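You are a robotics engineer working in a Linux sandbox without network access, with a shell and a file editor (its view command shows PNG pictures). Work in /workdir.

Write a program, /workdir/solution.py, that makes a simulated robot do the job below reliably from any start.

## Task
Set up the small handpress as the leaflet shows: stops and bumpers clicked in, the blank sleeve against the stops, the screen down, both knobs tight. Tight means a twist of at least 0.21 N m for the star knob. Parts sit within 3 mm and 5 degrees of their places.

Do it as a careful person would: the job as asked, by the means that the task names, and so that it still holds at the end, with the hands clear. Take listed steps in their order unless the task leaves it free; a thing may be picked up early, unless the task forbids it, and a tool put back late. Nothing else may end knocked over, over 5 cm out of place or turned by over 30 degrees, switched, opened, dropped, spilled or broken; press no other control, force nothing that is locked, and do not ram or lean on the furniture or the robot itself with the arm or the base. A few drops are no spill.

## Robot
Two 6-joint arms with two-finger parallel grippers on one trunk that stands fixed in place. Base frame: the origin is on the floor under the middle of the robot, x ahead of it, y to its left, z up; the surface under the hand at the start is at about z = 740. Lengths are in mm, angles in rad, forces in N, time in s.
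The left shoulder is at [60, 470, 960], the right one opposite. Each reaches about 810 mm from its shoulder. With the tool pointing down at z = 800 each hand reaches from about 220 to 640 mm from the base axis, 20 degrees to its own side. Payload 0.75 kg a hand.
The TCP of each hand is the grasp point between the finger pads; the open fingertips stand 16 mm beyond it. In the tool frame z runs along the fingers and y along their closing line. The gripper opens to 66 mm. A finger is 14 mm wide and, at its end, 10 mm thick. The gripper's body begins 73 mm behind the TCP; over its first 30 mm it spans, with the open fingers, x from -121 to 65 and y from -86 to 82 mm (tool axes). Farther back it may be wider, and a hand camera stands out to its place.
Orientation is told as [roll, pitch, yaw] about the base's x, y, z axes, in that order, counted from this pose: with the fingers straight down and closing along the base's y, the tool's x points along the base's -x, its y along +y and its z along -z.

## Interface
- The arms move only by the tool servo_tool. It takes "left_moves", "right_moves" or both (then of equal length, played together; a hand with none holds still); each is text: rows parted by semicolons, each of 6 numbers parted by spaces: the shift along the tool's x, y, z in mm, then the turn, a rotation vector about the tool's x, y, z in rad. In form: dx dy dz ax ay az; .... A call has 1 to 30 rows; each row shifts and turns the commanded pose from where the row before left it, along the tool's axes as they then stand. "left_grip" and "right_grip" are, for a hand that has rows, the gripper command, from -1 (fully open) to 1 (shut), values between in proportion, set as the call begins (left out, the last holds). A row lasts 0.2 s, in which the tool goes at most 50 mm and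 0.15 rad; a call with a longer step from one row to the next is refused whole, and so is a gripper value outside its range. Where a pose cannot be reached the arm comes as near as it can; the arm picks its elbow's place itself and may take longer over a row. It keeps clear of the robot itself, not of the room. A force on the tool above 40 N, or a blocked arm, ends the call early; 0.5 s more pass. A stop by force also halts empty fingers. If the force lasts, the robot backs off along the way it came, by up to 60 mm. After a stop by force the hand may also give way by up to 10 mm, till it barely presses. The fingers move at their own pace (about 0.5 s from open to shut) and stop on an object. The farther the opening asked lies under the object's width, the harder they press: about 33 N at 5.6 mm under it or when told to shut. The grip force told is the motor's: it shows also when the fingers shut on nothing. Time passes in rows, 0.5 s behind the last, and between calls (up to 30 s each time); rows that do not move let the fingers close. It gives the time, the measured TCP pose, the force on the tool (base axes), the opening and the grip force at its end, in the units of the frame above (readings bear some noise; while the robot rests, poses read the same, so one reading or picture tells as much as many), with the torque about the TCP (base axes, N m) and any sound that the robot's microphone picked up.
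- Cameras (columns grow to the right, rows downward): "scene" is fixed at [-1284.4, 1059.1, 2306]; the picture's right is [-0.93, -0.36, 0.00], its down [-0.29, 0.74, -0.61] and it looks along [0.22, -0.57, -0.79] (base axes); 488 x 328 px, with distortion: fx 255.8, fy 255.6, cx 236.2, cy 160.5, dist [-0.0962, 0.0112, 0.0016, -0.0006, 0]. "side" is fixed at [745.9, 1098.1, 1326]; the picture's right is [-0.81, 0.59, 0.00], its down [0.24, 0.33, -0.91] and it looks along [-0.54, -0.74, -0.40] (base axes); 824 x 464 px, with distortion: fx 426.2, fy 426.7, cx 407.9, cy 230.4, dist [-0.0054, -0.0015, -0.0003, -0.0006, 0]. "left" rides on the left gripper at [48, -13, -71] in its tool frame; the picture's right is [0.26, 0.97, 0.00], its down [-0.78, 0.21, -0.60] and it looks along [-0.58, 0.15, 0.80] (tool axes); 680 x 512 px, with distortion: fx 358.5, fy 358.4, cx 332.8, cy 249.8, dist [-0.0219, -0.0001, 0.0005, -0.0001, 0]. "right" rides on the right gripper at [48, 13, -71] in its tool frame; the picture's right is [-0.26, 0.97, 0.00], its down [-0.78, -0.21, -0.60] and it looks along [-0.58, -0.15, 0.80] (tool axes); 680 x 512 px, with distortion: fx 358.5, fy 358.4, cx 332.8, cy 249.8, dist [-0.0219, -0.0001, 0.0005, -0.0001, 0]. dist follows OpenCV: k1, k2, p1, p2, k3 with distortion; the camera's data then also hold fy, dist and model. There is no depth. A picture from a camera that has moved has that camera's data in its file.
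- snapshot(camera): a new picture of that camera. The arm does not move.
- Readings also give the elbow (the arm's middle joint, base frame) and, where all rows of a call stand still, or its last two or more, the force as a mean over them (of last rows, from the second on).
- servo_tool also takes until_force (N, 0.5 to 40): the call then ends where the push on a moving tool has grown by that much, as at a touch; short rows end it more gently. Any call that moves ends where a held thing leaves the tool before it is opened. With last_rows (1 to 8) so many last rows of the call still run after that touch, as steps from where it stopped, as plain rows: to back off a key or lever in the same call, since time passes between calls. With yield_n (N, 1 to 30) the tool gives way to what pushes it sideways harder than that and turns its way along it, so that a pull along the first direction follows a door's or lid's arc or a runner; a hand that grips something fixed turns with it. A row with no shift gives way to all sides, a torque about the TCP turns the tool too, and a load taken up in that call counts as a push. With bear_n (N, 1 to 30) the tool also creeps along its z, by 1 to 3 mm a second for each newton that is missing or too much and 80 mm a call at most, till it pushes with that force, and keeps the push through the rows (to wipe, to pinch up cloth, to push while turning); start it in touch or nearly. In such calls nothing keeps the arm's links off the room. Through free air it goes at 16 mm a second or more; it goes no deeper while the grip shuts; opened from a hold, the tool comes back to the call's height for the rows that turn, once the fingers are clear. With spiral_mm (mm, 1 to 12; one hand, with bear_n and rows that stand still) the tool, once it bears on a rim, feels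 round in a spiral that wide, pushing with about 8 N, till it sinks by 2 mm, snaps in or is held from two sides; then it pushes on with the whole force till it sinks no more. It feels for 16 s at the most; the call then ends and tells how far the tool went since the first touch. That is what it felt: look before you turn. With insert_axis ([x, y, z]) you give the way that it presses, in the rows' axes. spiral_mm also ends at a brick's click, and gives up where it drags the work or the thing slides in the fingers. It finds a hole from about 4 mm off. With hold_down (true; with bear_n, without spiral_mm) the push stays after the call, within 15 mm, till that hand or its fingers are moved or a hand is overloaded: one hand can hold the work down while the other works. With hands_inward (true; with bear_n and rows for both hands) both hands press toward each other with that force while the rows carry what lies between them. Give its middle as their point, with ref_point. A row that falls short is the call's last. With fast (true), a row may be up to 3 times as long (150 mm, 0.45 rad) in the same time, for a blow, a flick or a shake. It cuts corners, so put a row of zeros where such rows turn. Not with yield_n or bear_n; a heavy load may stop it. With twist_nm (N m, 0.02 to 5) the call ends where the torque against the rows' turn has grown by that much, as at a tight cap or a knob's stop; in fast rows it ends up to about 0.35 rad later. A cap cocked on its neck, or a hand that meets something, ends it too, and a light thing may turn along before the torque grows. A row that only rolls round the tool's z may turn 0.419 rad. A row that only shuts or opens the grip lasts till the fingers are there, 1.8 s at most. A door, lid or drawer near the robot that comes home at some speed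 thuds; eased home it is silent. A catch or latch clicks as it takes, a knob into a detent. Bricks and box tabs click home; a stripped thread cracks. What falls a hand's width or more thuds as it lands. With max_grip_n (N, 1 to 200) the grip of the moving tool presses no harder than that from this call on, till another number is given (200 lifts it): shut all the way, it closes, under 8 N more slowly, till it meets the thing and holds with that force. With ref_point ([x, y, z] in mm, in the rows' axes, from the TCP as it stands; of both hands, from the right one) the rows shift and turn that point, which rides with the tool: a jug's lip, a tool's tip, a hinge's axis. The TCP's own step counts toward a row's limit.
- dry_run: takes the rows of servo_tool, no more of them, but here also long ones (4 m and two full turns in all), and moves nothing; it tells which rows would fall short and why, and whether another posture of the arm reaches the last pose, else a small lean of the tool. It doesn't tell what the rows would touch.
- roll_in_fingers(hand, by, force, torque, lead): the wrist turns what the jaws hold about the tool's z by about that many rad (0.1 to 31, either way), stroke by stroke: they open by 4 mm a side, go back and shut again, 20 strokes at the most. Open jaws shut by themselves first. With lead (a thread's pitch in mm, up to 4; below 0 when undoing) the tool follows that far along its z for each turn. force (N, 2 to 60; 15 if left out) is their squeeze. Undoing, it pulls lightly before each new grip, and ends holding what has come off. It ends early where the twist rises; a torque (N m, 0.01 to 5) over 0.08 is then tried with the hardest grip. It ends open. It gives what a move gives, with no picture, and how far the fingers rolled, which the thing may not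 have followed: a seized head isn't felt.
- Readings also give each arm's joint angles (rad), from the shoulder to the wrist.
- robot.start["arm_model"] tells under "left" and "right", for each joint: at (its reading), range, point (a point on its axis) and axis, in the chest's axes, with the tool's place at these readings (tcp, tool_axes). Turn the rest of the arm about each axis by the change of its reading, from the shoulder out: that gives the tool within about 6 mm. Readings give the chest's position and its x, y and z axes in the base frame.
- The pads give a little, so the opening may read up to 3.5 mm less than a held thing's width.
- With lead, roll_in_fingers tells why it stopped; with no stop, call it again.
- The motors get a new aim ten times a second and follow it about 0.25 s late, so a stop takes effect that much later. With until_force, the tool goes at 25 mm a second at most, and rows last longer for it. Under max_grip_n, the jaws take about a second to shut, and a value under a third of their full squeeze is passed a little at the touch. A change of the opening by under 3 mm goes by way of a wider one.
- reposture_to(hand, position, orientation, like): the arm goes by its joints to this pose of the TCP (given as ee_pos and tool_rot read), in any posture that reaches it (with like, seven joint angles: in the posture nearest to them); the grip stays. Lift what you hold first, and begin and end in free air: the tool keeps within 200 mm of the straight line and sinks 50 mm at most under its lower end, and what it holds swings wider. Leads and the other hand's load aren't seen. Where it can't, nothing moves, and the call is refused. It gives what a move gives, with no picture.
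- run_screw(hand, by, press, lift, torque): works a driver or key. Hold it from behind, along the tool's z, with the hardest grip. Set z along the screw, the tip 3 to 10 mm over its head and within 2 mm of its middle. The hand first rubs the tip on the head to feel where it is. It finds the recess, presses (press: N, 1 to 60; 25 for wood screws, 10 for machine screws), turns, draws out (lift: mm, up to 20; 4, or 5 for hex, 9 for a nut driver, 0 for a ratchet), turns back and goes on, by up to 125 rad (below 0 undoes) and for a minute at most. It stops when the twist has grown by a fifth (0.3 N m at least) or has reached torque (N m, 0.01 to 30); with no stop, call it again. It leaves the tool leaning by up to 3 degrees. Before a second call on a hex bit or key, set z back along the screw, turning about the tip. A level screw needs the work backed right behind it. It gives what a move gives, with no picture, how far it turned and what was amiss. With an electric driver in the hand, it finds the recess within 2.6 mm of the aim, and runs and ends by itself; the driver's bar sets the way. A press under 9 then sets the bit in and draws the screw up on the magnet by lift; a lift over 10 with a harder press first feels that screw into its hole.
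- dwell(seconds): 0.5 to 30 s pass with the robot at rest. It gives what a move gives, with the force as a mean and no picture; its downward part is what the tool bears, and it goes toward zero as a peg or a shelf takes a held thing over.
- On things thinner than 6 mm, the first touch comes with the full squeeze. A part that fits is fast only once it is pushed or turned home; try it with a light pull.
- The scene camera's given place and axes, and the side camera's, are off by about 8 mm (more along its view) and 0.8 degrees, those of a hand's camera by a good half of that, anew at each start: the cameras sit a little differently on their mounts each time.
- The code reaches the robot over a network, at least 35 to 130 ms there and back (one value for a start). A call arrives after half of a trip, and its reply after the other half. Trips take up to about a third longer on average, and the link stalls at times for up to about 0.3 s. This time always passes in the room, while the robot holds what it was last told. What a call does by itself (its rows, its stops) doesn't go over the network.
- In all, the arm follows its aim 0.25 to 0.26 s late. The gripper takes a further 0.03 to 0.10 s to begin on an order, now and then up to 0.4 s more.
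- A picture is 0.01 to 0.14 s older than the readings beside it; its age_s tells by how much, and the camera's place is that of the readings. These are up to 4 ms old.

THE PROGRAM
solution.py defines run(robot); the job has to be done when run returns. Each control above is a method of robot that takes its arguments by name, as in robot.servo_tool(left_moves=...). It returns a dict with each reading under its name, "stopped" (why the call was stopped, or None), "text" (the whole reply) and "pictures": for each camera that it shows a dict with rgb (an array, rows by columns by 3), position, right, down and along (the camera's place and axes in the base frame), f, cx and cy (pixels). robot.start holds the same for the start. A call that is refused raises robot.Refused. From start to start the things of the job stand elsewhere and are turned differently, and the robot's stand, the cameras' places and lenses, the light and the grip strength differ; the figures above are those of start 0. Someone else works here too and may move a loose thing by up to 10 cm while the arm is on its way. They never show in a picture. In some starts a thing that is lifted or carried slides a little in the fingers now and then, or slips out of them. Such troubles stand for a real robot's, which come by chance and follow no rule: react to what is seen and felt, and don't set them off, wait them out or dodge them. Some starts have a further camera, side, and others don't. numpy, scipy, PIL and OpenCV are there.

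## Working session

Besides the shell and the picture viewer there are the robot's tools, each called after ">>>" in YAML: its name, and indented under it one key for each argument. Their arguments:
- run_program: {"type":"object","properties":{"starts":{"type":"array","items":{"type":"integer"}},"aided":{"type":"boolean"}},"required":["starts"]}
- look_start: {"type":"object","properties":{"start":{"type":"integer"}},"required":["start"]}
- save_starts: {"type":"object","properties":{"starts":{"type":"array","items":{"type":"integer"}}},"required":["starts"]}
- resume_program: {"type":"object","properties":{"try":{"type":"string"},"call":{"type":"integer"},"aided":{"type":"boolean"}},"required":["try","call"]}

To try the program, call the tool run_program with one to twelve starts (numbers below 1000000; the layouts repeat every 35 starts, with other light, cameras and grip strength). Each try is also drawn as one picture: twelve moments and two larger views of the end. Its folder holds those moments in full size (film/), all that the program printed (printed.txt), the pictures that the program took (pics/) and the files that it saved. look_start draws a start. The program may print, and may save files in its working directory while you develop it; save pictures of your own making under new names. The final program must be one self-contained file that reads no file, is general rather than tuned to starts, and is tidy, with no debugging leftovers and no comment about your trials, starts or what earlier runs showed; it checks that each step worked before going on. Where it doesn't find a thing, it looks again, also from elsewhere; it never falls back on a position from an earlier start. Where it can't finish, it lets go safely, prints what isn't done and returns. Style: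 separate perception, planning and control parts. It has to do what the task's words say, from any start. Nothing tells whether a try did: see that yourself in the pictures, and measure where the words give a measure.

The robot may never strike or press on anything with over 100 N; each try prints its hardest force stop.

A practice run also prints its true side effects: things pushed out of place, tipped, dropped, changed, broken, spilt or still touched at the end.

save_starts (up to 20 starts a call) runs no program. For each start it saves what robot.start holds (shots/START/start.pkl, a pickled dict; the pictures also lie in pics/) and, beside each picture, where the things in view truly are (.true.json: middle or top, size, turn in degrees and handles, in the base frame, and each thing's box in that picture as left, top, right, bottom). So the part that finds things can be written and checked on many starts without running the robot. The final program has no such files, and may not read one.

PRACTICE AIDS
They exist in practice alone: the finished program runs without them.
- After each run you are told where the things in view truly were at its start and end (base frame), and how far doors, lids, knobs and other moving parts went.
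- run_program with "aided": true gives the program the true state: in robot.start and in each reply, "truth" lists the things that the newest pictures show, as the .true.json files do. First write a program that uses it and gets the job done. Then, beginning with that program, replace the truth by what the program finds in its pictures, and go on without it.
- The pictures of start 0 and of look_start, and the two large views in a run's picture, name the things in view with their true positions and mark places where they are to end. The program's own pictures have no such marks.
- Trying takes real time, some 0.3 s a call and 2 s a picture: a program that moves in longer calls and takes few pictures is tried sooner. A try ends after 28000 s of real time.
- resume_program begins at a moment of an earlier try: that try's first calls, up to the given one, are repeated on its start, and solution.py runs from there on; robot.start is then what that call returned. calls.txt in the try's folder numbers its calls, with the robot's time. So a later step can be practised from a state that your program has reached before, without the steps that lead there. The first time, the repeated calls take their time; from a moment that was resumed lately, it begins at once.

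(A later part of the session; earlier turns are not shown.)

```bash
cd /workdir; sed -n 1,270p src/40_planning.py
```

```text
# ----------------------------------------------------------------------------
# Planning: room for the hands
# ----------------------------------------------------------------------------

def skin(solid, step):
    """Points along the lines between the corners of a solid."""
    points = np.concatenate([np.linspace(a, b, int(np.linalg.norm(b - a) / step) + 2)
                             for a, b in itertools.combinations(solid.corners, 2)])
    points = points[solid.distance(points) > -0.1]
    kept = list(solid.corners)
    for point in points:
        if np.linalg.norm(kept - point, axis=1).min() > 0.7 * step:
            kept.append(point)
    return np.array(kept)


TIP_SKIN = skin(FINGER_END, 6)
FINGER_SKIN = np.concatenate([TIP_SKIN, skin(FINGER[1], 12), skin(FINGER[2], 22)])
BODY_SKIN = np.concatenate([skin(solid, step) for solid, step in zip(BODY, (20, 20, 15, 45))])


def finger_points(opening, points=FINGER_SKIN):
    """Points on both fingers, in the tool's frame."""
    return np.concatenate([(points + Y * opening / 2) * [1, side, 1] for side in (1, -1)])


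def body_points(arm):
    return BODY_SKIN * [1, -arm.side, 1]


def hand_points(arm, opening):
    return np.r_[body_points(arm), finger_points(opening)]


def hand_gap(A, B):
    """How far two open hands stay from each other, with the wide berth that the robot gives them."""
    points = np.r_[BODY_SKIN[::3], finger_points(FULL_OPENING)[::6],
                   list(itertools.product((-121, -30, 65), (-86, 0, 86), (-73, -103)))]
    return cKDTree(carry(A, points)).query(carry(B, points))[0].min()


def carry_each(poses, points):
    """Points carried by each of several poses."""
    poses = poses.astype(np.float32)
    return (poses[:, :3, :3] @ points.T.astype(np.float32) + poses[:, :3, 3:]).swapaxes(1, 2)


class Ground:
    """A map of the heights of all that stands on the table, in cells of a millimetre."""

    CORNER, SIZE = np.array([120, -800]), (780, 1600)
    MARGINS = (0, 1, 2, 4, 7, 12)

    def __init__(self, things, table):
        self.table, heights = table, np.full(self.SIZE, table, np.float32)
        for thing in things:
            for solid in thing.shape.solids:
                corners = carry(thing.pose, solid.corners)[:, :2] - self.CORNER
                low = np.clip(np.floor(corners.min(0)).astype(int), 0, self.SIZE)
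                high = np.clip(np.ceil(corners.max(0)).astype(int) + 1, 0, self.SIZE)
                window = heights[low[0]:high[0], low[1]:high[1]]
                normals = solid.normals @ thing.pose[:3, :3].T
                cells = np.moveaxis(np.indices(window.shape), 0, -1) + low + self.CORNER
                left = solid.limits + normals @ thing.place - cells @ normals[:, :2].T
                up = normals[:, 2] > -1e-6
                top = (left[..., up] / np.maximum(normals[up, 2], 1e-6)).min(-1)
                bottom = (left[..., ~up] / normals[~up, 2]).max(-1)
                window[...] = np.where(top >= bottom, np.maximum(window, top), window)
        self.maps = [cv2.dilate(heights, np.ones((2 * m + 1, 2 * m + 1), np.uint8)).ravel() for m in self.MARGINS]

    def cells(self, points):
        row, column = ((points[..., k] + (0.5 - int(self.CORNER[k]))).astype(np.int32) for k in (0, 1))
        return row * self.SIZE[1] + column

    def heights(self, points, margin=0):
        return self.maps[self.MARGINS.index(margin)].take(self.cells(points), mode="clip")

    def headrooms(self, points, margins):
        """How high sets of points stay over everything within each of some margins around them."""
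        cells, z = self.cells(points), np.ascontiguousarray(points[..., 2])
        return [(z - self.maps[self.MARGINS.index(m)].take(cells, mode="clip")).min(-1) for m in margins]

    def headroom(self, points, margin=0):
        return self.headrooms(points, [margin])[0]


def heading_to(arm, spot):
    return np.arctan2(*(spot - arm.chain.shoulder)[1::-1])


def strain(arm, tools):
    """How awkward poses are for an arm; infinite where it cannot reach them or rise from them."""
    q, allowed = arm.reach(tools)
    allowed = allowed & arm.reach(pose(20 * Z) @ tools)[1]
    hand = carry_each(tools, np.concatenate([solid.corners for solid in BODY]) * [1, -arm.side, 1])
    room = (hand[..., 0] - TRUNK - 14 * (np.abs(hand[..., 1]) > 380)).min(-1)
    cost = sum(5.0 * (np.abs(q - bad).max(-1) < 0.2) for bad in arm.shunned) + 2 / np.maximum(room, 2)
    q = np.moveaxis(q, -1, 0)
    cost += (0.2 / (q[2] - 0.45)) ** 2 + (0.25 / q[4]) ** 2 + (q[3] / 2.2) ** 4 + (q[5] / 2.8) ** 4
    return np.where(allowed & (room > 0), cost, np.inf)


def body_crowding(arm, tools, ground):
    """How tight poses are for a hand's body; infinite where it would touch something."""
    room = ground.headroom(carry_each(tools, body_points(arm)), 4)
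    return np.where(room > 2, 4 / np.maximum(room, 2), np.inf)


def finger_crowding(tools, points, openings, ground):
    """How high fingers at several poses and openings stay over the ground, and over what is near them."""
    spread = (tools[:, :3, 1] * openings[:, None] / 2).astype(np.float32)[:, None]
    return np.minimum(*(ground.headrooms(carry_each(tools, points * [1, side, 1]) + side * spread, (0, 1, 2, 4, 7))
                        for side in (1, -1)))


# ----------------------------------------------------------------------------
# Planning: grasps
# ----------------------------------------------------------------------------

PAD = np.array([FINGERTIP + (x, 0, -up) for up in np.arange(0, 24, 0.5) for x in np.linspace(-7, 7, 15)])
OVER = pose(R=rot(X * np.pi))


class Grasp:
    """A pose of the tool in a thing's frame, with the width between the pads there."""

    def __init__(self, spot, heading, tilt, width, tip, cost=0.0, below=False, rough=False, endwise=False):
        """The pads close on a spot, across the heading; their tips reach down to z = tip.

        From below, the hand comes from the thing's underside and tip is the height that they reach up to.
        A rough grasp does not lie flat on the thing's faces, and only serves to bring it to a stage.
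        An endwise one leaves room for the other hand to take the thing by its other end.
        """
        axes, side = tool_axes(heading, tilt), OVER if below else np.eye(4)
        spot, tip = carry(side, spot), -tip if below else tip
        pad = PAD @ axes.T
        lift = tip - pad[:, 2].min()
        touch = pad[pad[:, 2] + lift < max(2 * spot[2] - tip, tip + 3)].mean(0)
        self.tool = side @ pose(np.r_[spot[:2] - touch[:2], lift], axes)
        self.width, self.tilt, self.below, self.rough = width, tilt, below, rough
        self.gives, self.gets = below or endwise, endwise or (not below and width < 40 and abs(tilt) < 0.62)
        self.cost = cost + 0.6 * tilt ** 2
        self.slack = max(3.3, 1.1 * (spot[2] - tip))    # how far the thing may slide out before the grasp is rough

    def on_twin(self, T):
        """This grasp on a twin of the thing, whose pose in the thing's frame is T."""
        grasp = copy.copy(self)
        grasp.tool = T @ self.tool
        return grasp

    def as_held(self, T):
        """This grasp as it has come out, with the thing at T in the tool's frame; small errors are passed over."""
        held, error = copy.copy(self), T @ self.tool
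        if np.linalg.norm(carry(error, FINGERTIP) - FINGERTIP) > 4 or np.linalg.norm(rotvec(error)) > 0.07:
            held.tool = inverse(T)
        held.cost, held.rough = 0.0, self.rough or self.has_slid(T)
        return held

    def has_slid(self, T):
        """Is little of the thing left between the pads, with it at T in the tool's frame?"""
        drawn = carry(inverse(T), FINGERTIP)[2] - carry(self.tool, FINGERTIP)[2]
        return drawn * (-1 if self.below else 1) > self.slack


@functools.cache
def grasps_for(kind):
    """The ways to hold a thing; those that its symmetry adds are left out."""
    tilts, slight = np.arange(-35, 61, 5) * DEG, np.arange(-20, 41, 10) * DEG
    half, quarter = np.pi, np.pi / 2
    if kind is PLATEN:
        return [Grasp((0, 0, 5), 0, tilt, 50, 2) for tilt in tilts]
    if kind is SLEEVE:
        return ([Grasp((0, 0, 1), 0, tilt, 44, -2 - abs(tilt)) for tilt in tilts]
                + [Grasp((0, 0, 1), 0, tilt, 44, 0, 6) for tilt in tilts])
    if kind in (STOP, BUMPER):
        head, stem = (22, 7.8) if kind is STOP else (20, 9.6)
        return ([Grasp((0, 0, 1.5), 0, tilt, head, tip, cost) for tilt in tilts for tip, cost in ((-1.5, 0), (0.5, 0.7))]
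                + [Grasp((0, 0, -5.5), 0, tilt, stem, -3, below=True) for tilt in slight])
    if kind is SCREEN:
        return [Grasp((0, y, 12), heading, tilt, 22, 4) for y in (-69, 69) for heading in (0, half) for tilt in tilts]
    if kind is JAW:
        return ([Grasp((x, 0, 4.8), heading, tilt, 42, 1.8, abs(x - 3) / 15)
                 for x in (-6, 3, 11) for heading in (0, half) for tilt in tilts]
                + [Grasp((3.1, 0, 4.8), heading, tilt, 36.3, tip, cost)
                   for heading in (quarter, -quarter) for tilt in tilts for tip, cost in ((1.8, 0.3), (3.3, 3))]
                + [Grasp((3.1, 0, 4.5), heading + askew, tilt, (width + 12 * abs(np.sin(askew))) / np.cos(askew), 1.5,
                         2 + 10 * abs(askew), rough=True)
                   for heading, width in ((0, 42), (half, 42), (quarter, 36.3), (-quarter, 36.3))
                   for askew in np.array([-24, -12, 12, 24]) * DEG for tilt in tilts[1::2]]
                + [Grasp((3, 0, 3.5), heading, tilt, 42, 6.5, below=True) for heading in (0, half) for tilt in slight])
    if kind is KNOB:
        return ([Grasp((0, 0, 17), 0, tilt, 31.5, 11) for tilt in tilts]
                + [Grasp((0, 0, 4), 0, tilt, 15, 7, below=True) for tilt in slight])
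    if kind is TRAY:
        return ([Grasp((28, y, 6), heading, tilt, 20, 2.5, abs(y) / 100)
                 for y in (-35, 0, 30, 55) for heading in (quarter, -quarter) for tilt in tilts[::2]]
                + [Grasp((x, 104, 8), heading, tilt, 16, 3, 2)
                   for x in (-110, -50, 10, 70) for heading in (0, half) for tilt in tilts[::2]])
    return ([Grasp((x, 0, 62), 0, tilt, 18, 52, abs(x) / 40) for x in (-25, 0, 25) for tilt in tilts]
            + [Grasp((-29, 0, 58), 0, tilt, 18, 49, 1, endwise=True) for tilt in np.array([55, 60, 65]) * DEG])


class Hold:
    """An arm's grasp on a thing in a given pose, how wide the fingers open there, and how far it can turn."""

    def __init__(self, arm, grasp, T, opening, arc=0.0):
        self.arm, self.grasp, self.pose, self.opening, self.arc = arm, grasp, T, opening, arc

    @property
    def tool(self):
        return self.pose @ self.grasp.tool


class Access:
    """What it costs each arm to take or leave a thing with each grasp, at the best of some poses."""

    SPARES = ((2.5, 2.5), (4, 1.3), (6.5, 0.6), (10, 0.2), (15, 0.0))   # room beside each pad, and its price
    NEARNESS = np.array([3.0, 1.0, 0.5, 0.15])      # the price of passing within 1, 2, 4 and 7 mm of something

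    def __init__(self, arms, grasps, poses, ground, drop=0.0):
        """With drop, the thing may be let go that much above the poses."""
        self.arms, self.grasps, self.poses = arms, grasps, np.array(poses)
        tools = self.poses @ np.array([grasp.tool for grasp in grasps])[:, None]
        costs = np.full((len(arms), *tools.shape[:2]), np.inf)
        self.openings = np.zeros(tools.shape[:2])
        g, k = np.nonzero((np.abs(tools[..., 2, 1]) < 0.36) & (tools[..., 2, 2] < -0.3))
        strains = np.array([strain(arm, tools[g, k]) for arm in arms])
        usable = np.isfinite(strains).any(0)
        g, k, strains = g[usable], k[usable], strains[:, usable]
        tools, widths = tools[g, k], np.array([grasp.width for grasp in grasps])[g]
        slopes, shut = np.abs(tools[:, 2, 1]), finger_crowding(tools, TIP_SKIN, widths, ground)
        fingers, rises, index = np.full(len(g), np.inf), np.zeros(len(g)), np.flatnonzero(shut[0] > 0.6 - drop)
        for spare, price in self.SPARES:
            opening = np.minimum(widths[index] + 2 * spare, FULL_OPENING)
            room = np.minimum(shut[:, index], finger_crowding(tools[index], FINGER_SKIN, opening, ground))
            rise = np.maximum(0.6 - room[0], 0.0)
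            cost = price + self.NEARNESS @ (room[1:] + rise < 0) + 0.1 * rise + 2 * slopes[index]
            better = (rise <= drop) & (spare > 1 + 8 * slopes[index]) & (cost < fingers[index])
            chosen = index[better]
            fingers[chosen], rises[chosen] = cost[better], rise[better]
            self.openings[g[chosen], k[chosen]] = opening[better]
            index = index[rise <= drop]
        tools[:, 2, 3] += rises
        for a, arm in enumerate(arms):
            index = np.flatnonzero(np.isfinite(strains[a] + fingers))
            costs[a, g[index], k[index]] = strains[a, index] + fingers[index] + body_crowding(arm, tools[index], ground)
        self.table, self.costs, self.best = costs, costs.min(2), costs.argmin(2)
        self.arcs = np.zeros(self.costs.shape)

    def for_turning(self, enough, least=0.6):
        """With poses that go round once: prefer wide clockwise arcs, and begin at their start."""
        count = len(self.poses)
        step, best = 2 * np.pi / count, np.full(self.costs.shape, np.inf)
        worst = self.table
        for length in range(1, int(enough / step) + 1):
            worst = np.maximum(worst, np.roll(self.table, length, 2))
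            starts = 0.4 * worst + 0.8 * self.table + 2.5 * (enough - length * step)
            better = (starts.min(2) < best) & (length * step > least)
            best[better], self.best[better] = starts.min(2)[better], starts.argmin(2)[better]
            self.arcs[better] = length * step
        self.costs = best
        return self

    def hold(self, a, g):
        k = self.best[a, g]
        return Hold(self.arms[a], self.grasps[g], self.poses[k], self.openings[g, k], self.arcs[a, g])

    def cheapest(self):
```

```bash
cd /workdir; sed -n 270,520p src/40_planning.py
```

```text
    def cheapest(self):
        """The best hold of all, if there is any."""
        costs = self.costs + [grasp.cost for grasp in self.grasps]
        return self.hold(*np.unravel_index(costs.argmin(), costs.shape)) if np.isfinite(costs.min()) else None


class InHand(Access):
    """The access to a thing that an arm holds already, with the last of the grasps."""

    def __init__(self, arms, grasps, arm):
        self.arms, self.grasps = arms, grasps
        self.costs = np.full((len(arms), len(grasps)), np.inf)
        self.costs[arms.index(arm), -1] = 0.0

    def hold(self, a, g):
        return None


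class Leg:
    """One carry: the hold that takes a thing and the one that leaves it, at a stage or at its seat."""

    def __init__(self, cost, take=None, leave=None, staged=False):
        self.cost, self.take, self.leave, self.staged = cost, take, leave, staged


def cheapest_leg(grasps, takes, leaves, weight=1.0):
    """The best way from one access to another, in one hand or handed over to the other."""
    own = np.array([grasp.cost for grasp in grasps])
    costs = takes.costs + weight * leaves.costs + own
    best = np.unravel_index(costs.argmin(), costs.shape)
    if np.isfinite(costs[best]):
        return Leg(costs[best], takes.hold(*best), leaves.hold(*best))
    gives = np.where([grasp.gives for grasp in grasps], takes.costs + 3 * own, np.inf)
    gets = np.where([grasp.gets for grasp in grasps], weight * leaves.costs + 3 * own, np.inf)[::-1]
    giver = (gives.min(1) + gets.min(1)).argmin()
    cost = gives[giver].min() + gets[giver].min() + 3
    if not np.isfinite(cost):
        return Leg(np.inf)
    return Leg(cost, takes.hold(giver, gives[giver].argmin()), leaves.hold(1 - giver, gets[giver].argmin()))


def stages_for(kind, bed, ground):
    """The free places on the press where a thing can be put down to be grasped anew, each with its twins."""
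    quarter = np.pi / 2
    if kind is PLATEN:
        spots = [level(-15, 92, 0), level(-15, -34, 0), level(*SLOT, 12)]
    elif kind is SLEEVE:
        spots = [level(*SLOT, 12)]
    elif kind in (STOP, BUMPER):
        spots = [level(x, y, STEM) for x, y in ((-105, -38), (-60, -38), (45, -45), (-150, -90), (-115, 98), (-55, 92))]
    elif kind is KNOB:
        spots = ([SCREEN_SEAT @ level(x, y, 20) for x, y in ((-149, 0), (-149, -60), (-149, 60), (-60, -69), (-60, 69))]
                 + [level(x, -90, 0) for x in (-150, 50)])
    elif kind is JAW:
        spots = [SCREEN_SEAT @ level(x, y, 20, yaw) @ pose((-14, 0, 0)) for x, y, yaw in (
            (-138, 0, 0), (-138, 38, 0), (-138, -38, 0), (-160, 0, 2 * quarter), (128, 0, 2 * quarter),
            *[(x, side * y, turn * side * quarter) for x in (-95, 20) for side in (1, -1)
              for y, turn in ((58, -1), (80, 1))])]
    else:
        spots = []
    return [kind.twins(bed @ spot) for spot in spots
            if ground.headroom(carry(bed @ spot, kind.shape.edges[:, 0]), 1) > -2.5]


def plan_leg(arms, thing, bed, seat, ground, detour):
    """The first leg of the best way for a thing to its seat, straight or by way of one or two stages."""
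    kind, holders = thing.kind, [arm for arm in arms if arm.held is thing]
    grasps = grasps_for(kind) + [arm.style.as_held(arm.grasp) for arm in holders]
    takes = InHand(arms, grasps, *holders) if holders else Access(arms, grasps, kind.twins(thing.pose), ground, 1.0)
    if not np.isfinite(takes.costs.min()):
        return Leg(np.inf)
    if kind is KNOB:
        leaves = Access(arms, grasps, kind.twins(bed @ seat, 48), ground).for_turning(1.1)
    else:
        leaves = Access(arms, grasps, kind.twins(bed @ seat), ground, kind.drop)
    leaves.costs[:, [grasp.rough for grasp in grasps]] = np.inf
    best = cheapest_leg(grasps, takes, leaves, 1.5)
    if best.cost <= takes.costs.min() + 1.5 * leaves.costs.min() + detour + 1:
        return best
    stages = [Access(arms, grasps, stage, ground, 1.5) for stage in stages_for(kind, bed, ground)]
    last = [cheapest_leg(grasps, stage, leaves, 1.5).cost for stage in stages]
    for stage, onward in zip(stages, last):
        onward = min(onward, *(cheapest_leg(grasps, stage, other).cost + detour + cost
                               for other, cost in zip(stages, last)))
        leg = cheapest_leg(grasps, takes, stage)
        if leg.cost + detour + onward < best.cost:
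            best = Leg(leg.cost + detour + onward, leg.take, leg.leave, True)
    return best


def plan_meeting(giver, taker, kind, grasp):
    """A pose in the air for the thing that one hand gives, and its twin for the other hand's grasp."""
    gives, below = inverse(giver.grasp), giver.style.below
    along, free_end = rot(-X * taker.side * np.pi / 2), rot(-Y * np.sign(gives[0, 2]) * np.pi / 2 * (not below))
    poses = np.array([pose((x, y, 1000), rot(Z * swing) @ rot(X * rise) @ along @ rot(Z * roll) @ free_end)
                      for x, y in ((380, 0), (430, 0), (340, 0)) for swing in (0, 0.35, -0.35)
                      for rise in (0, 0.35, -0.35) for roll in np.arange(12) * np.pi / 6])
    twins = [twin for twin in kind.twins(np.eye(4)) if (twin @ grasp.tool)[:3, 2] @ gives[:3, 2] < 0
             and not (below and abs((twin @ grasp.tool)[:3, 1] @ gives[:3, 1]) > 0.3)]
    if not twins:
        raise Failure(f"the {kind.name} cannot be handed over")
    costs = np.array([strain(giver, poses @ gives) + strain(taker, poses @ twin @ grasp.tool)
                      + 3 * (1 + gives[:3, 2] @ (twin @ grasp.tool)[:3, 2]) for twin in twins])
    t, k = np.unravel_index(costs.argmin(), costs.shape)
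    if not np.isfinite(costs[t, k]):
        raise Failure("the hands cannot meet")
    return poses[k], twins[t]


def plan_set_aside(arm, bed, ground):
    """A pose of the tool at which the held thing is back where it came from, or else on a free spot of the bed."""
    tools = [] if arm.source is None else [arm.source @ inverse(arm.grasp), arm.source @ arm.style.tool]
    tools = np.array(tools + [pose(spot, tool_axes(heading_to(arm, spot), tilt * DEG))
                              for tilt in (15, 35) for spot in carry(bed, raised(SPARE_SPOTS, 20))])
    points = np.r_[carry(arm.grasp, arm.held.shape.edges[:, 0]), finger_points(min(arm.opening + 8, FULL_OPENING))]
    tools[:, 2, 3] += 0.5 - ground.headroom(carry_each(tools, points))
    costs = strain(arm, tools) + body_crowding(arm, tools, ground) + 3 * np.arange(len(tools))
    if not np.isfinite(costs.min()):
        raise Failure(f"there is no place to put the {arm.held.kind.name} down")
    return tools[costs.argmin()]


# ----------------------------------------------------------------------------
# Planning: making room, pressing and looking
# ----------------------------------------------------------------------------

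EASY_REACH = 665.0      # how far from a shoulder a part is easy to fit
HOOK_GAP = 6.0          # between the fingers and the wall by which they are to pull the bed
LEEWAY = 41.0           # how far the bed or the tray may end from where it stood


def free_way(board, way, ground):
    """How far the bed or the tray may slide along a direction, over a ground without it and what it carries."""
    edges = board.shape.edges
    front = raised(carry(board.pose, edges[edges[:, 3] @ board.pose[:3, :3].T @ way > 0.2, 0])[:, :2], ground.table + 3)
    lengths = np.arange(150.0)
    astray = np.linalg.norm((board.place - board.home + lengths[:, None] * way)[:, :2], axis=1)
    barred = (astray > LEEWAY) & (np.gradient(astray) > 0)
    barred |= ground.headroom(front + (lengths[:, None, None] + 9) * way) < 0
    return max(np.r_[barred, True].argmax() - 1, 0)


def plan_pull(arms, bed, ground):
    """How far to pull the bed toward the robot, where its studs or holes lie too far away."""
    shoulders = np.array([arm.chain.shoulder for arm in arms])
    spans, most = carry(bed.pose, raised(STUDS + STOP_HOLES + BUMPER_HOLES, 0))[:, None] - shoulders, free_way(bed, -X, ground)
    return next((way for way in range(most)
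                 if np.linalg.norm((spans - way * X)[..., :2], axis=2).min(1).max() < EASY_REACH), most)


def grasp_cost(arms, kind, T, ground):
    grasps = grasps_for(kind)
    return (Access(arms, grasps, kind.twins(T), ground, 1.0).costs + [grasp.cost for grasp in grasps]).min()


def plan_tray_shift(arms, thing, tray, things, table):
    """A shift of the tray after which a thing on it or beside it can be grasped; None if there is none."""
    ground, best = Ground([other for other in things if not tray.carries(other)], table), (np.inf, None)
    for angle in np.array([0, 25, -25, 50, -50, 90, -90]) * DEG:
        way = rot(Z * angle) @ -X
        shift = way * free_way(tray, way, ground)
        if np.linalg.norm(shift) > 10:
            moved = {other: Thing(other.kind, shifted(other.pose, shift * tray.carries(other))) for other in things}
            cost = grasp_cost(arms, thing.kind, moved.pop(thing).pose, Ground(moved.values(), table)) + abs(angle)
            best = min(best, (cost, shift), key=lambda option: option[0])
    return best[1]


def plan_push(arms, thing, ground):
    """An arm, a pose of its shut fingertips beside a thing, and a shift that takes it where it is easier to grasp."""
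    outline, fingers, options = carry(thing.pose, thing.shape.edges[:, 0]), finger_points(0), []
    floor, middle = outline[:, 2].min(), outline.mean(0)
    for way, length in itertools.product(raised(circle(1, count=12), 0), (25, 50)):
        stages = np.linspace(0, length, 6)[:, None, None] * way
        if ground.headroom(outline + stages[1:]).min() < -2.5 or middle[0] + length * way[0] < WORKSPACE[0, 0] + 55:
            continue
        merit = min(grasp_cost(arms, thing.kind, shifted(thing.pose, length * way), ground), 15) + length / 25
        for arm in arms:
            tools = np.array([pose(middle, tool_axes(heading_to(arm, middle) + aside, tilt, roll)) @ pose(-FINGERTIP)
                              for aside in (0, 0.5, -0.5) for tilt in np.arange(0, 71, 10) * DEG for roll in (0, 1.57)])
            tools[:, 2, 3] += floor + 2.5 - carry_each(tools, fingers)[..., 2].min(1)
            points = carry_each(tools, fingers)
            ahead = np.where(points[..., 2] < outline[:, 2].max() + 2, points @ way, -np.inf).max(1)
            tools[:, :3, 3] += np.outer((outline @ way).min() - 3 - ahead, way)
            costs = merit + np.max([strain(arm, poses) + body_crowding(arm, poses, ground)
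                                    + np.where(ground.headroom(carry_each(poses, fingers), 1) > 0.5, 0, np.inf)
                                    for poses in (pose(stage[0]) @ tools for stage in stages)], 0)
            options.append((costs.min(), arm, tools[costs.argmin()], (length + 3) * way))
    cost, *push = min(options, key=lambda option: option[0], default=[np.inf])
    if not np.isfinite(cost):
        raise Failure(f"the {thing.kind.name} lies where no hand can get at it")
    return push


def fingertips_on(spot, axes):
    """The pose of the tool at which the lowest part of its shut fingers is on a spot."""
    points = finger_points(0, FINGER_END.corners) @ axes.T
    lowest = points[:, 2].min()
    return pose(spot - np.r_[points[points[:, 2] < lowest + 1, :2].mean(0), lowest], axes)


def cheapest_pose(options, ground, margin, depth=0.0):
    """The easiest of some options (arm, pose, cost) for shut fingers, which may seem to sink in by a depth."""
    best = np.inf, None, None
    for arm, T, cost in options:
        room = ground.headrooms(carry(T, finger_points(0)), (margin, 4))
        cost += strain(arm, T[None])[0] + body_crowding(arm, T[None], ground)[0] + (room[1] < -depth)
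        if room[0] > -depth and cost < best[0]:
            best = cost, arm, T
    return best[1:]


def plan_hook(arms, bed, ground):
    """An arm and a pose for its shut fingers in the bed's recess or notch, from which they can pull the bed nearer."""
    toward, options = -np.sign(bed[0, 0]), []
    for arm, (middle, half) in itertools.product(arms, ((RECESS, 126.5), (NOTCH, 20.0))):
        spot = carry(bed, (middle[0] + (half - 10 - HOOK_GAP) * toward, middle[1], -6))
        heading = heading_to(arm, spot)
        for tilt, across in itertools.product(np.arange(0, 45, 5) * DEG, (-np.pi / 2, np.pi / 2)):
            T = fingertips_on(spot, tool_axes(heading, tilt, heading + across))
            options.append((arm, shifted(T, (spot - carry(T, FINGERTIP)) * [1, 1, 0]), 3 * tilt ** 2))
    return cheapest_pose(options, ground, 1)


def plan_touch(arms, spot, ground):
    """An arm and a pose in which its shut fingertips rest on a spot, over a ground without the thing that is there."""
    arm, T = cheapest_pose([(arm, fingertips_on(spot, tool_axes(heading_to(arm, spot), tilt, roll)), 2 * tilt ** 2 + roll)
                            for arm in arms for tilt in np.arange(0, 60, 5) * DEG for roll in (0, np.pi / 2)],
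                           ground, 2, 1.5)
    if arm is None:
        raise Failure("no hand can press there")
    return arm, T


def plan_view(arm, spot, distance, elevation, swing, ground, other):
    """A free pose of the tool from which its camera looks at a spot about as asked; None if there is none."""
    heading = heading_to(arm, spot) + swing
    changes = np.array(list(itertools.product((0, 30, 60, 100, 150, 220), (0, -0.2, 0.2, -0.4, -0.6), (0, -0.4, 0.4))))
    cameras = [pose(spot, tool_axes(heading + aside, 54 * DEG - elevation - higher) @ arm.eye.mount[:3, :3])
               @ pose(-(distance + farther) * Z) for farther, higher, aside in changes]
    tools = np.array(cameras) @ inverse(arm.eye.mount)
    costs = 0.3 * strain(arm, tools) + np.abs(changes) @ (0.01, 2, 1)
    costs[ground.headroom(carry_each(tools, hand_points(arm, FULL_OPENING)[::3]), 12) < 25] = np.inf
    for k in np.argsort(costs)[:np.isfinite(costs).sum()]:
        if min(hand_gap(tools[k], other), hand_gap(tools[k], shifted(other, -40 * Z))) > 25:
            return tools[k]
    return None
```

```bash
cd /workdir; cat src/52_moves.py src/53_scout.py
```

```text
# ----------------------------------------------------------------------------
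# Control: moving about among the things
# ----------------------------------------------------------------------------

PARKED = np.array([0.0, -0.25, 2.05, 0.0, 1.35, 0.0])
WAIST, SHOULDER = np.eye(6)[:2]
WIGGLE = np.array([3, 0, 5, 5, 5, 0]) * 1e-3    # about as much as the joints' friction takes up


def blend(A, B, share):
    return nudged(A, share * twist_between(A, B))


class Mover:
    """Moves the hands among the things on the table."""

    def __init__(self, rig, scene):
        self.rig, self.scene = rig, scene

    def ground(self, *without):
        return Ground([thing for thing in self.scene.things if thing not in without], self.scene.table)

    @staticmethod
    def joints(arm, T):
        q = arm.solve(T, -0.1)
        if q is None:
            raise Failure(f"a pose is out of the {arm.name} arm's reach")
        return q

    @staticmethod
    def above(arm, T, height):
        """Joints for a pose over T, drawn in toward the shoulder where the reach asks for that."""
        inward = unit((arm.chain.shoulder - T[:3, 3]) * [1, 1, 0])
        for back in (0, 5, 10, 20, 40, -20, -50):
            q = arm.solve(shifted(T, height * Z + back * inward), -0.1)
            if q is not None:
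                return q
        raise Failure(f"the {arm.name} arm cannot rise from a pose")

    def straight(self, arm, A, B, step):
        twist = twist_between(A, B)
        count = int(max(np.linalg.norm(twist[:3]), 250 * np.linalg.norm(twist[3:])) / step) + 1
        return [self.joints(arm, blend(A, B, (i + 1) / count)) for i in range(count)]

    def run(self, arm, path, opening=None, rest=0):
        stopped = self.rig.follow({arm: path}, None if opening is None else {arm: opening}, rest)
        if stopped:
            arm.shunned.append(path[-1])
            raise Failure(f"the {arm.name} arm was {stopped}")

    def line(self, arm, T, step=12.0, opening=None, rest=0):
        """Go straight to a pose through free air; step is the way per row."""
        self.run(arm, self.straight(arm, arm.tool, T, step), opening, rest)

    def travel(self, arm, goal, opening=None, rest=0):
        """Go to a pose: up, across and down, as high as the things on the way ask."""
        ground, start = self.ground(arm.held), arm.tool
        points = hand_points(arm, arm.opening if opening is None else opening)[::2]
        if arm.held:
            points = np.r_[points, carry(arm.grasp, arm.held.shape.edges[:, 0])]
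        pace = 0.6 if arm.held else 1.0
        for height in np.arange(min(start[2, 3], goal[2, 3]), 1150, 20):
            rise, fall = ([self.above(arm, T, h) for h in np.linspace(0, max(height - T[2, 3], 0), 1 + int(
                np.ceil(max(height - T[2, 3], 0) / (36 * pace))))] for T in (start, goal))
            across = self.rig.sweep(arm, fall[-1], pace, rise[-1])
            checked = [rise[-1], *across]
            checked += [(a + b) / 2 for a, b in zip(checked, across)]
            if all(ground.headroom(carry(arm.eye.tool(q), points), 12) > 18 for q in checked):
                return self.run(arm, rise[1:] + across + fall[-2::-1], opening, rest)
        raise Failure(f"the {arm.name} arm finds no free way")

    def park(self, arm):
        if np.abs(arm.q - PARKED).max() > 0.2:
            self.travel(arm, arm.eye.tool(PARKED))

    def rise(self, arm, height, step=10.0, rest=0):
        self.line(arm, arm.eye.tool(self.above(arm, arm.tool, height)), step, rest=rest)

    def hover(self, arm, T, distance, opening):
        """A free pose near T from which the hand's camera sees what the fingers reach at T."""
        ground, points = self.ground(), hand_points(arm, opening)[::2]
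        for share in (1.0, 0.6, 0.3):
            S = shifted(T, distance * unit((1 - share) * Z - share * T[:3, 2]))
            if arm.solve(S) is not None and ground.headroom(carry(S, points), 12) > 18:
                return S
        return arm.eye.tool(self.above(arm, T, distance))

    def grip(self, arm, opening, force=200):
        self.rig.send({arm: [arm.aim]}, {arm: opening}, max_grip_n=force)

    def bear(self, arm, poses, force, point, **options):
        """Follow poses while a point of the tool exerts a force."""
        load = arm.load(force, point)
        return self.rig.send({arm: [aim + load for aim in arm.aims([self.joints(arm, T) for T in poses])]}, **options)

    def drag(self, arm, shift):
        """Shift the tool against the friction of what it pulls, and ease off. Returns how far it came."""
        start, length, way = arm.tool, np.linalg.norm(shift), unit(shift)
        force, came = 4 * way, np.zeros(3)
        while came @ way < length - 2.5 and np.linalg.norm(force) < 36:
            goal = (came @ way + min(8, 0.6 * (length - came @ way))) * way
            aim = self.joints(arm, shifted(start, goal)) + arm.sag + arm.load(force, FINGERTIP)
            if self.rig.send({arm: [aim] * 2}):
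                break
            came, before = carry(arm.tool, FINGERTIP) - carry(start, FINGERTIP), came
            aside = came - (came @ way) * way
            lag = (goal - came) @ way
            force = force + way * (3.0 if (came - before) @ way < 0.3 else np.clip(0.4 * lag, -3, 2)) - 0.3 * aside
            log("   drag", came, force)
        self.rig.sync(arm)
        return carry(arm.tool, FINGERTIP) - carry(start, FINGERTIP)

    @staticmethod
    def swung(arm, T, point, height):
        """The pose from which the shoulder alone lowers a point of the tool by a height to where it is at T."""
        q = Mover.joints(arm, T)
        return arm.eye.tool(q - SHOULDER * height / np.linalg.norm((carry(T, point) - arm.chain.shoulder)[:2]))

    def lower(self, arm, point, way, force, wiggle=1.0):
        """Lower the tool by the shoulder, so that it does not stray, and bear down. Returns how far it sank."""
        start, load = carry(arm.tool, point), arm.load(-force * Z, point)
        still = arm.q + arm.sag + SHOULDER * arm.play
        down = SHOULDER * way / -arm.rates(point)[2, 1]
        aims = [still + share * down + share ** 2 * load for share in ((0.3, 0.7, 1) if way else (1,))]
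        if wiggle:
            aims += [aims[-1] + wiggle * WIGGLE * [a, 0, b, -a, b, 0] for a, b in ((1, 0), (0, 1), (-1, 0), (0, -1), (0, 0))]
        arm.lean = SHOULDER.copy()
        self.rig.send({arm: aims})
        return start[2] - carry(arm.tool, point)[2]

    def seek(self, arm, T, point, sight, depth, force, capture, taps, test=None):
        """Tap round the place where a point of the tool touches at pose T, till it sinks by a depth or passes a test.

        A picture tells that place least well along its line of sight; the height of the touches makes up for that.
        Without a test, the first tap goes wide on purpose, to learn that height.
        """
        centre = carry(T, point)
        places = np.indices((49, 49)).reshape(2, -1).T * 0.25 - 6

        def here():
            return carry(arm.tool, point) - centre

        def caught(offset):
            return np.exp(-(np.sum((places - offset[..., None, :]) ** 2, -1) / capture ** 2) ** 2)

        catches, untried = caught(places), np.ones(len(places))
        heights, drift = [], np.zeros(2)
        for tap in range(taps):
            probing, surface = not (heights or test), np.median(heights or [0.0])
            shift = sight[:2] * surface * sight[2] / (sight[2] ** 2 + 0.15)
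            squared = np.sum((places - np.multiply.outer((0.1, 0.55, 1.0), shift)[:, None]) ** 2, -1)
            belief = untried * np.sum(np.exp(-squared / 2) + 0.08 * np.exp(-squared / 10), 0)
            if probing:
                belief = caught(4.5 * unit(T[:2, 1]))
            chances = catches @ belief
            goal = self.swung(arm, shifted(T, np.r_[places[chances.argmax()] - drift, surface]), point, 5.0)
            if here()[2] < surface + 3:
                self.rig.nudge(arm, SHOULDER * (surface + 5 - here()[2]) / arm.rates(point)[2, 1])
            for attempt in range(8):
                arc = arm.rates(point)[:3, 1]
                landing = (here() + arc * (surface - here()[2]) / arc[2])[:2]
                if caught(landing + drift) @ belief > (0.05 if probing else 0.7 - 0.06 * attempt) * chances.max():
                    break
                self.rig.nudge(arm, arm.trim(goal, point, 40.0, 0.3)[0])
            sank = self.lower(arm, point, max(here()[2] - surface, 0.1), force)
            trace, deep = [here()], surface - depth - 1.8 * probing
            while sank > 0.3 and here()[2] > deep:
                sank = self.lower(arm, point, 0, force)
                trace.append(here())
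            log("  tap", tap, attempt, places[chances.argmax()], landing, *trace[:1], *trace[1:][-1:])
            if test() if test else here()[2] <= deep:
                log("  found", arm.held.kind.name, arm.name, tap, here(), "%.2f" % surface, sight)
                return True
            if trace[-1][2] > 8:
                break
            untried *= 1 - 0.8 * caught(np.array([landing, *np.array(trace)[:, :2]])).max(0)
            drift += 0.3 * (np.clip(trace[0][:2] - landing, -1, 1) - drift)
            heights.append(max(trace[-1][2], -3.0))
        return False

    def is_tied(self, arm, point):
        """Does a point of the tool stay where it is under a light pull, upward and toward the robot's side?"""
        q, start, rates = arm.q, carry(arm.tool, point), arm.rates(point)
        step = WAIST * -10 * np.sign(rates[0, 0]) / np.linalg.norm(rates[:3, 0]) + SHOULDER * 3.5 / rates[2, 1]
        self.rig.send({arm: arm.aims([q + step / 2, q + step, q + step])})
        moved = carry(arm.tool, point) - start
        log("   tied?", moved)
        if np.linalg.norm(moved[:2]) > 4:
            return False
        arm.lean = np.zeros(6)
        self.rig.send({arm: [q + arm.sag]})
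        return True


# ----------------------------------------------------------------------------
# Control: looking for things
# ----------------------------------------------------------------------------

class Scout:
    """Takes the hands' cameras where they show what is wanted."""

    # Joint angles of either arm from which, taken together, the whole table shows several times.
    SURVEY = np.array([(0.68, 0.3, 1.39, 0.41, 1.45, 0.61), (0.68, 0.35, 1.57, 0.39, 0.89, 1.43),
                       (-0.05, 0.51, 1.22, 0.62, 1.43, 1.24), (-0.33, 0.66, 0.98, 0.58, 1.94, 0.81),
                       (0.14, 0.52, 1.08, 0.33, 1.93, 0.36), (-0.38, 0.34, 1.42, 0.09, 1.87, -0.72),
                       (0.22, 0.11, 1.76, -0.51, 1.48, -1.45), (0.8, 0.25, 1.65, -0.63, 0.85, -1.57),
                       (0.68, 0.6, 0.99, -0.58, 1.71, -0.51), (0.35, -0.1, 1.95, -0.3, 1.35, 0.2)])

    def __init__(self, rig, mover, scene):
        self.rig, self.mover, self.scene = rig, mover, scene
        self.surveys = 0

    def survey(self):
        """Pictures of the whole table, each time from somewhat other places."""
        rig, views = self.rig, []
        arms = [arm for arm in rig.arms if not arm.held]
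        change = np.array([-0.1, 0, 0, 0, 0, 0.5]) * (0, 1, 0.5, 1.5)[self.surveys % 4]
        self.surveys += 1
        for q in self.SURVEY + change:
            rig.follow({arm: rig.sweep(arm, q) for arm in arms}, dict.fromkeys(arms, FULL_OPENING), rest=2)
            views += [rig.look(arm) for arm in arms]
        return views

    def calibrate(self, views):
        """Find the arms' true poses and the bed together."""
        for arm in self.rig.arms:
            arm.eye.reset()
            arm.eye.seat([view for view in views if view.eye is arm.eye])
        bundle = Bundle(views, TABLE + 15)
        bundle.adjust([20, 12, 8, 5, 3, 2, 1, 0.7, 0.5])
        if not bundle.error < 0.6:
            raise Failure("the pictures do not agree on the arms' true poses")
        self.scene.set_bed(bundle.adjust([1.5, 1, 0.7, 0.5, 0.5], BED.shape, self.scene.find_bed(Relief(views, *WORKSPACE))))
        log("cal", len(bundle.spots), "%.2f" % bundle.error, self.scene.bed.place, yaw_of(self.scene.bed.pose) / DEG)

    def explore(self):
        """Get to know the arms and all that lies on the table."""
        views = []
        while self.scene.bed is None:
            views += self.survey()
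            try:
                self.calibrate(views)
            except Failure:
                if self.surveys > 2:
                    raise
        missing = self.scene.take_stock(Relief(views, *WORKSPACE))
        for look_again in (self.peer, self.tour, self.tour):
            if set(missing) - {TRAY, BOARD} and (views := look_again()):
                missing = self.scene.take_stock(Relief(views, *WORKSPACE, self.scene.all(SQUEEGEE)), anywhere=True)
        missing = [kind.name for kind in missing if kind not in (TRAY, BOARD)]
        if missing:
            raise Failure("not found: " + ", ".join(missing))

    def observe(self, arm, spot, distance=240, elevation=55, swing=0):
        """Take a picture of a spot; None if the camera cannot get there. Angles are in degrees."""
        T = plan_view(arm, spot, distance, elevation * DEG, swing * DEG, self.mover.ground(), self.rig.other(arm).tool)
        if T is None:
            return None
        self.mover.travel(arm, T, FULL_OPENING, rest=1)
        return self.rig.look(arm)

    def look_round(self, spot, distance, angles):
        """Pictures of a spot from some elevations and swings, by the nearest free hand."""
        free = sorted((arm for arm in self.rig.arms if not arm.held),
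                      key=lambda arm: np.linalg.norm(arm.chain.shoulder - spot) + 0.3 * np.linalg.norm(arm.tool[:3, 3] - spot))
        views = []
        for arm in free:
            if len(views) < 2:
                self.mover.park(self.rig.other(arm))
                views += filter(None, (self.observe(arm, spot, distance, *pair) for pair in angles))
        if not views:
            raise Failure("no camera can get a view")
        return views

    def locate(self, thing, hints):
        """Find a thing anew: at one of some poses, else near the first of them, else anywhere on the table."""
        scene, bed = self.scene, self.scene.bed
        radius = np.linalg.norm(thing.shape.corners(), axis=1).max()
        spot = np.r_[hints[0][:2, 3], min(hints[0][2, 3], scene.table + 70)]
        views = self.look_round(spot, 190 + 0.7 * min(radius, 160), ((58, -28), (58, 28)))
        if thing is not bed and bed.carries(thing) and not (scene.refit_bed(views) or bed.fresh):
            self.locate(bed, [bed.pose])
        if not scene.recognise(thing, views, hints):
            views += self.look_round(spot, 300, ((50, 55), (78, 0), (50, -55)))
            if not (scene.seek(thing, views, spot[:2] - radius - 135, spot[:2] + radius + 135, hints)
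                    or scene.seek(thing, self.tour(), *WORKSPACE, hints)):
                raise Failure(f"the {thing.kind.name} is not to be found")
        if thing is bed:
            scene.refit_bed(views)
        thing.fresh = True

    def peer(self):
        """Pictures of the tray's surroundings from above and from the sides, where the small parts may be hidden."""
        return [view for tray in self.scene.all(TRAY) for spot in carry(tray.pose, raised(rectangle(-150, 170, -80, 80), 0))
                for view in self.look_round(spot, 250, ((72, 0), (55, 45), (55, -45)))]

    def tour(self):
        for arm in self.rig.arms:
            self.mover.park(arm)
        return self.survey()
```

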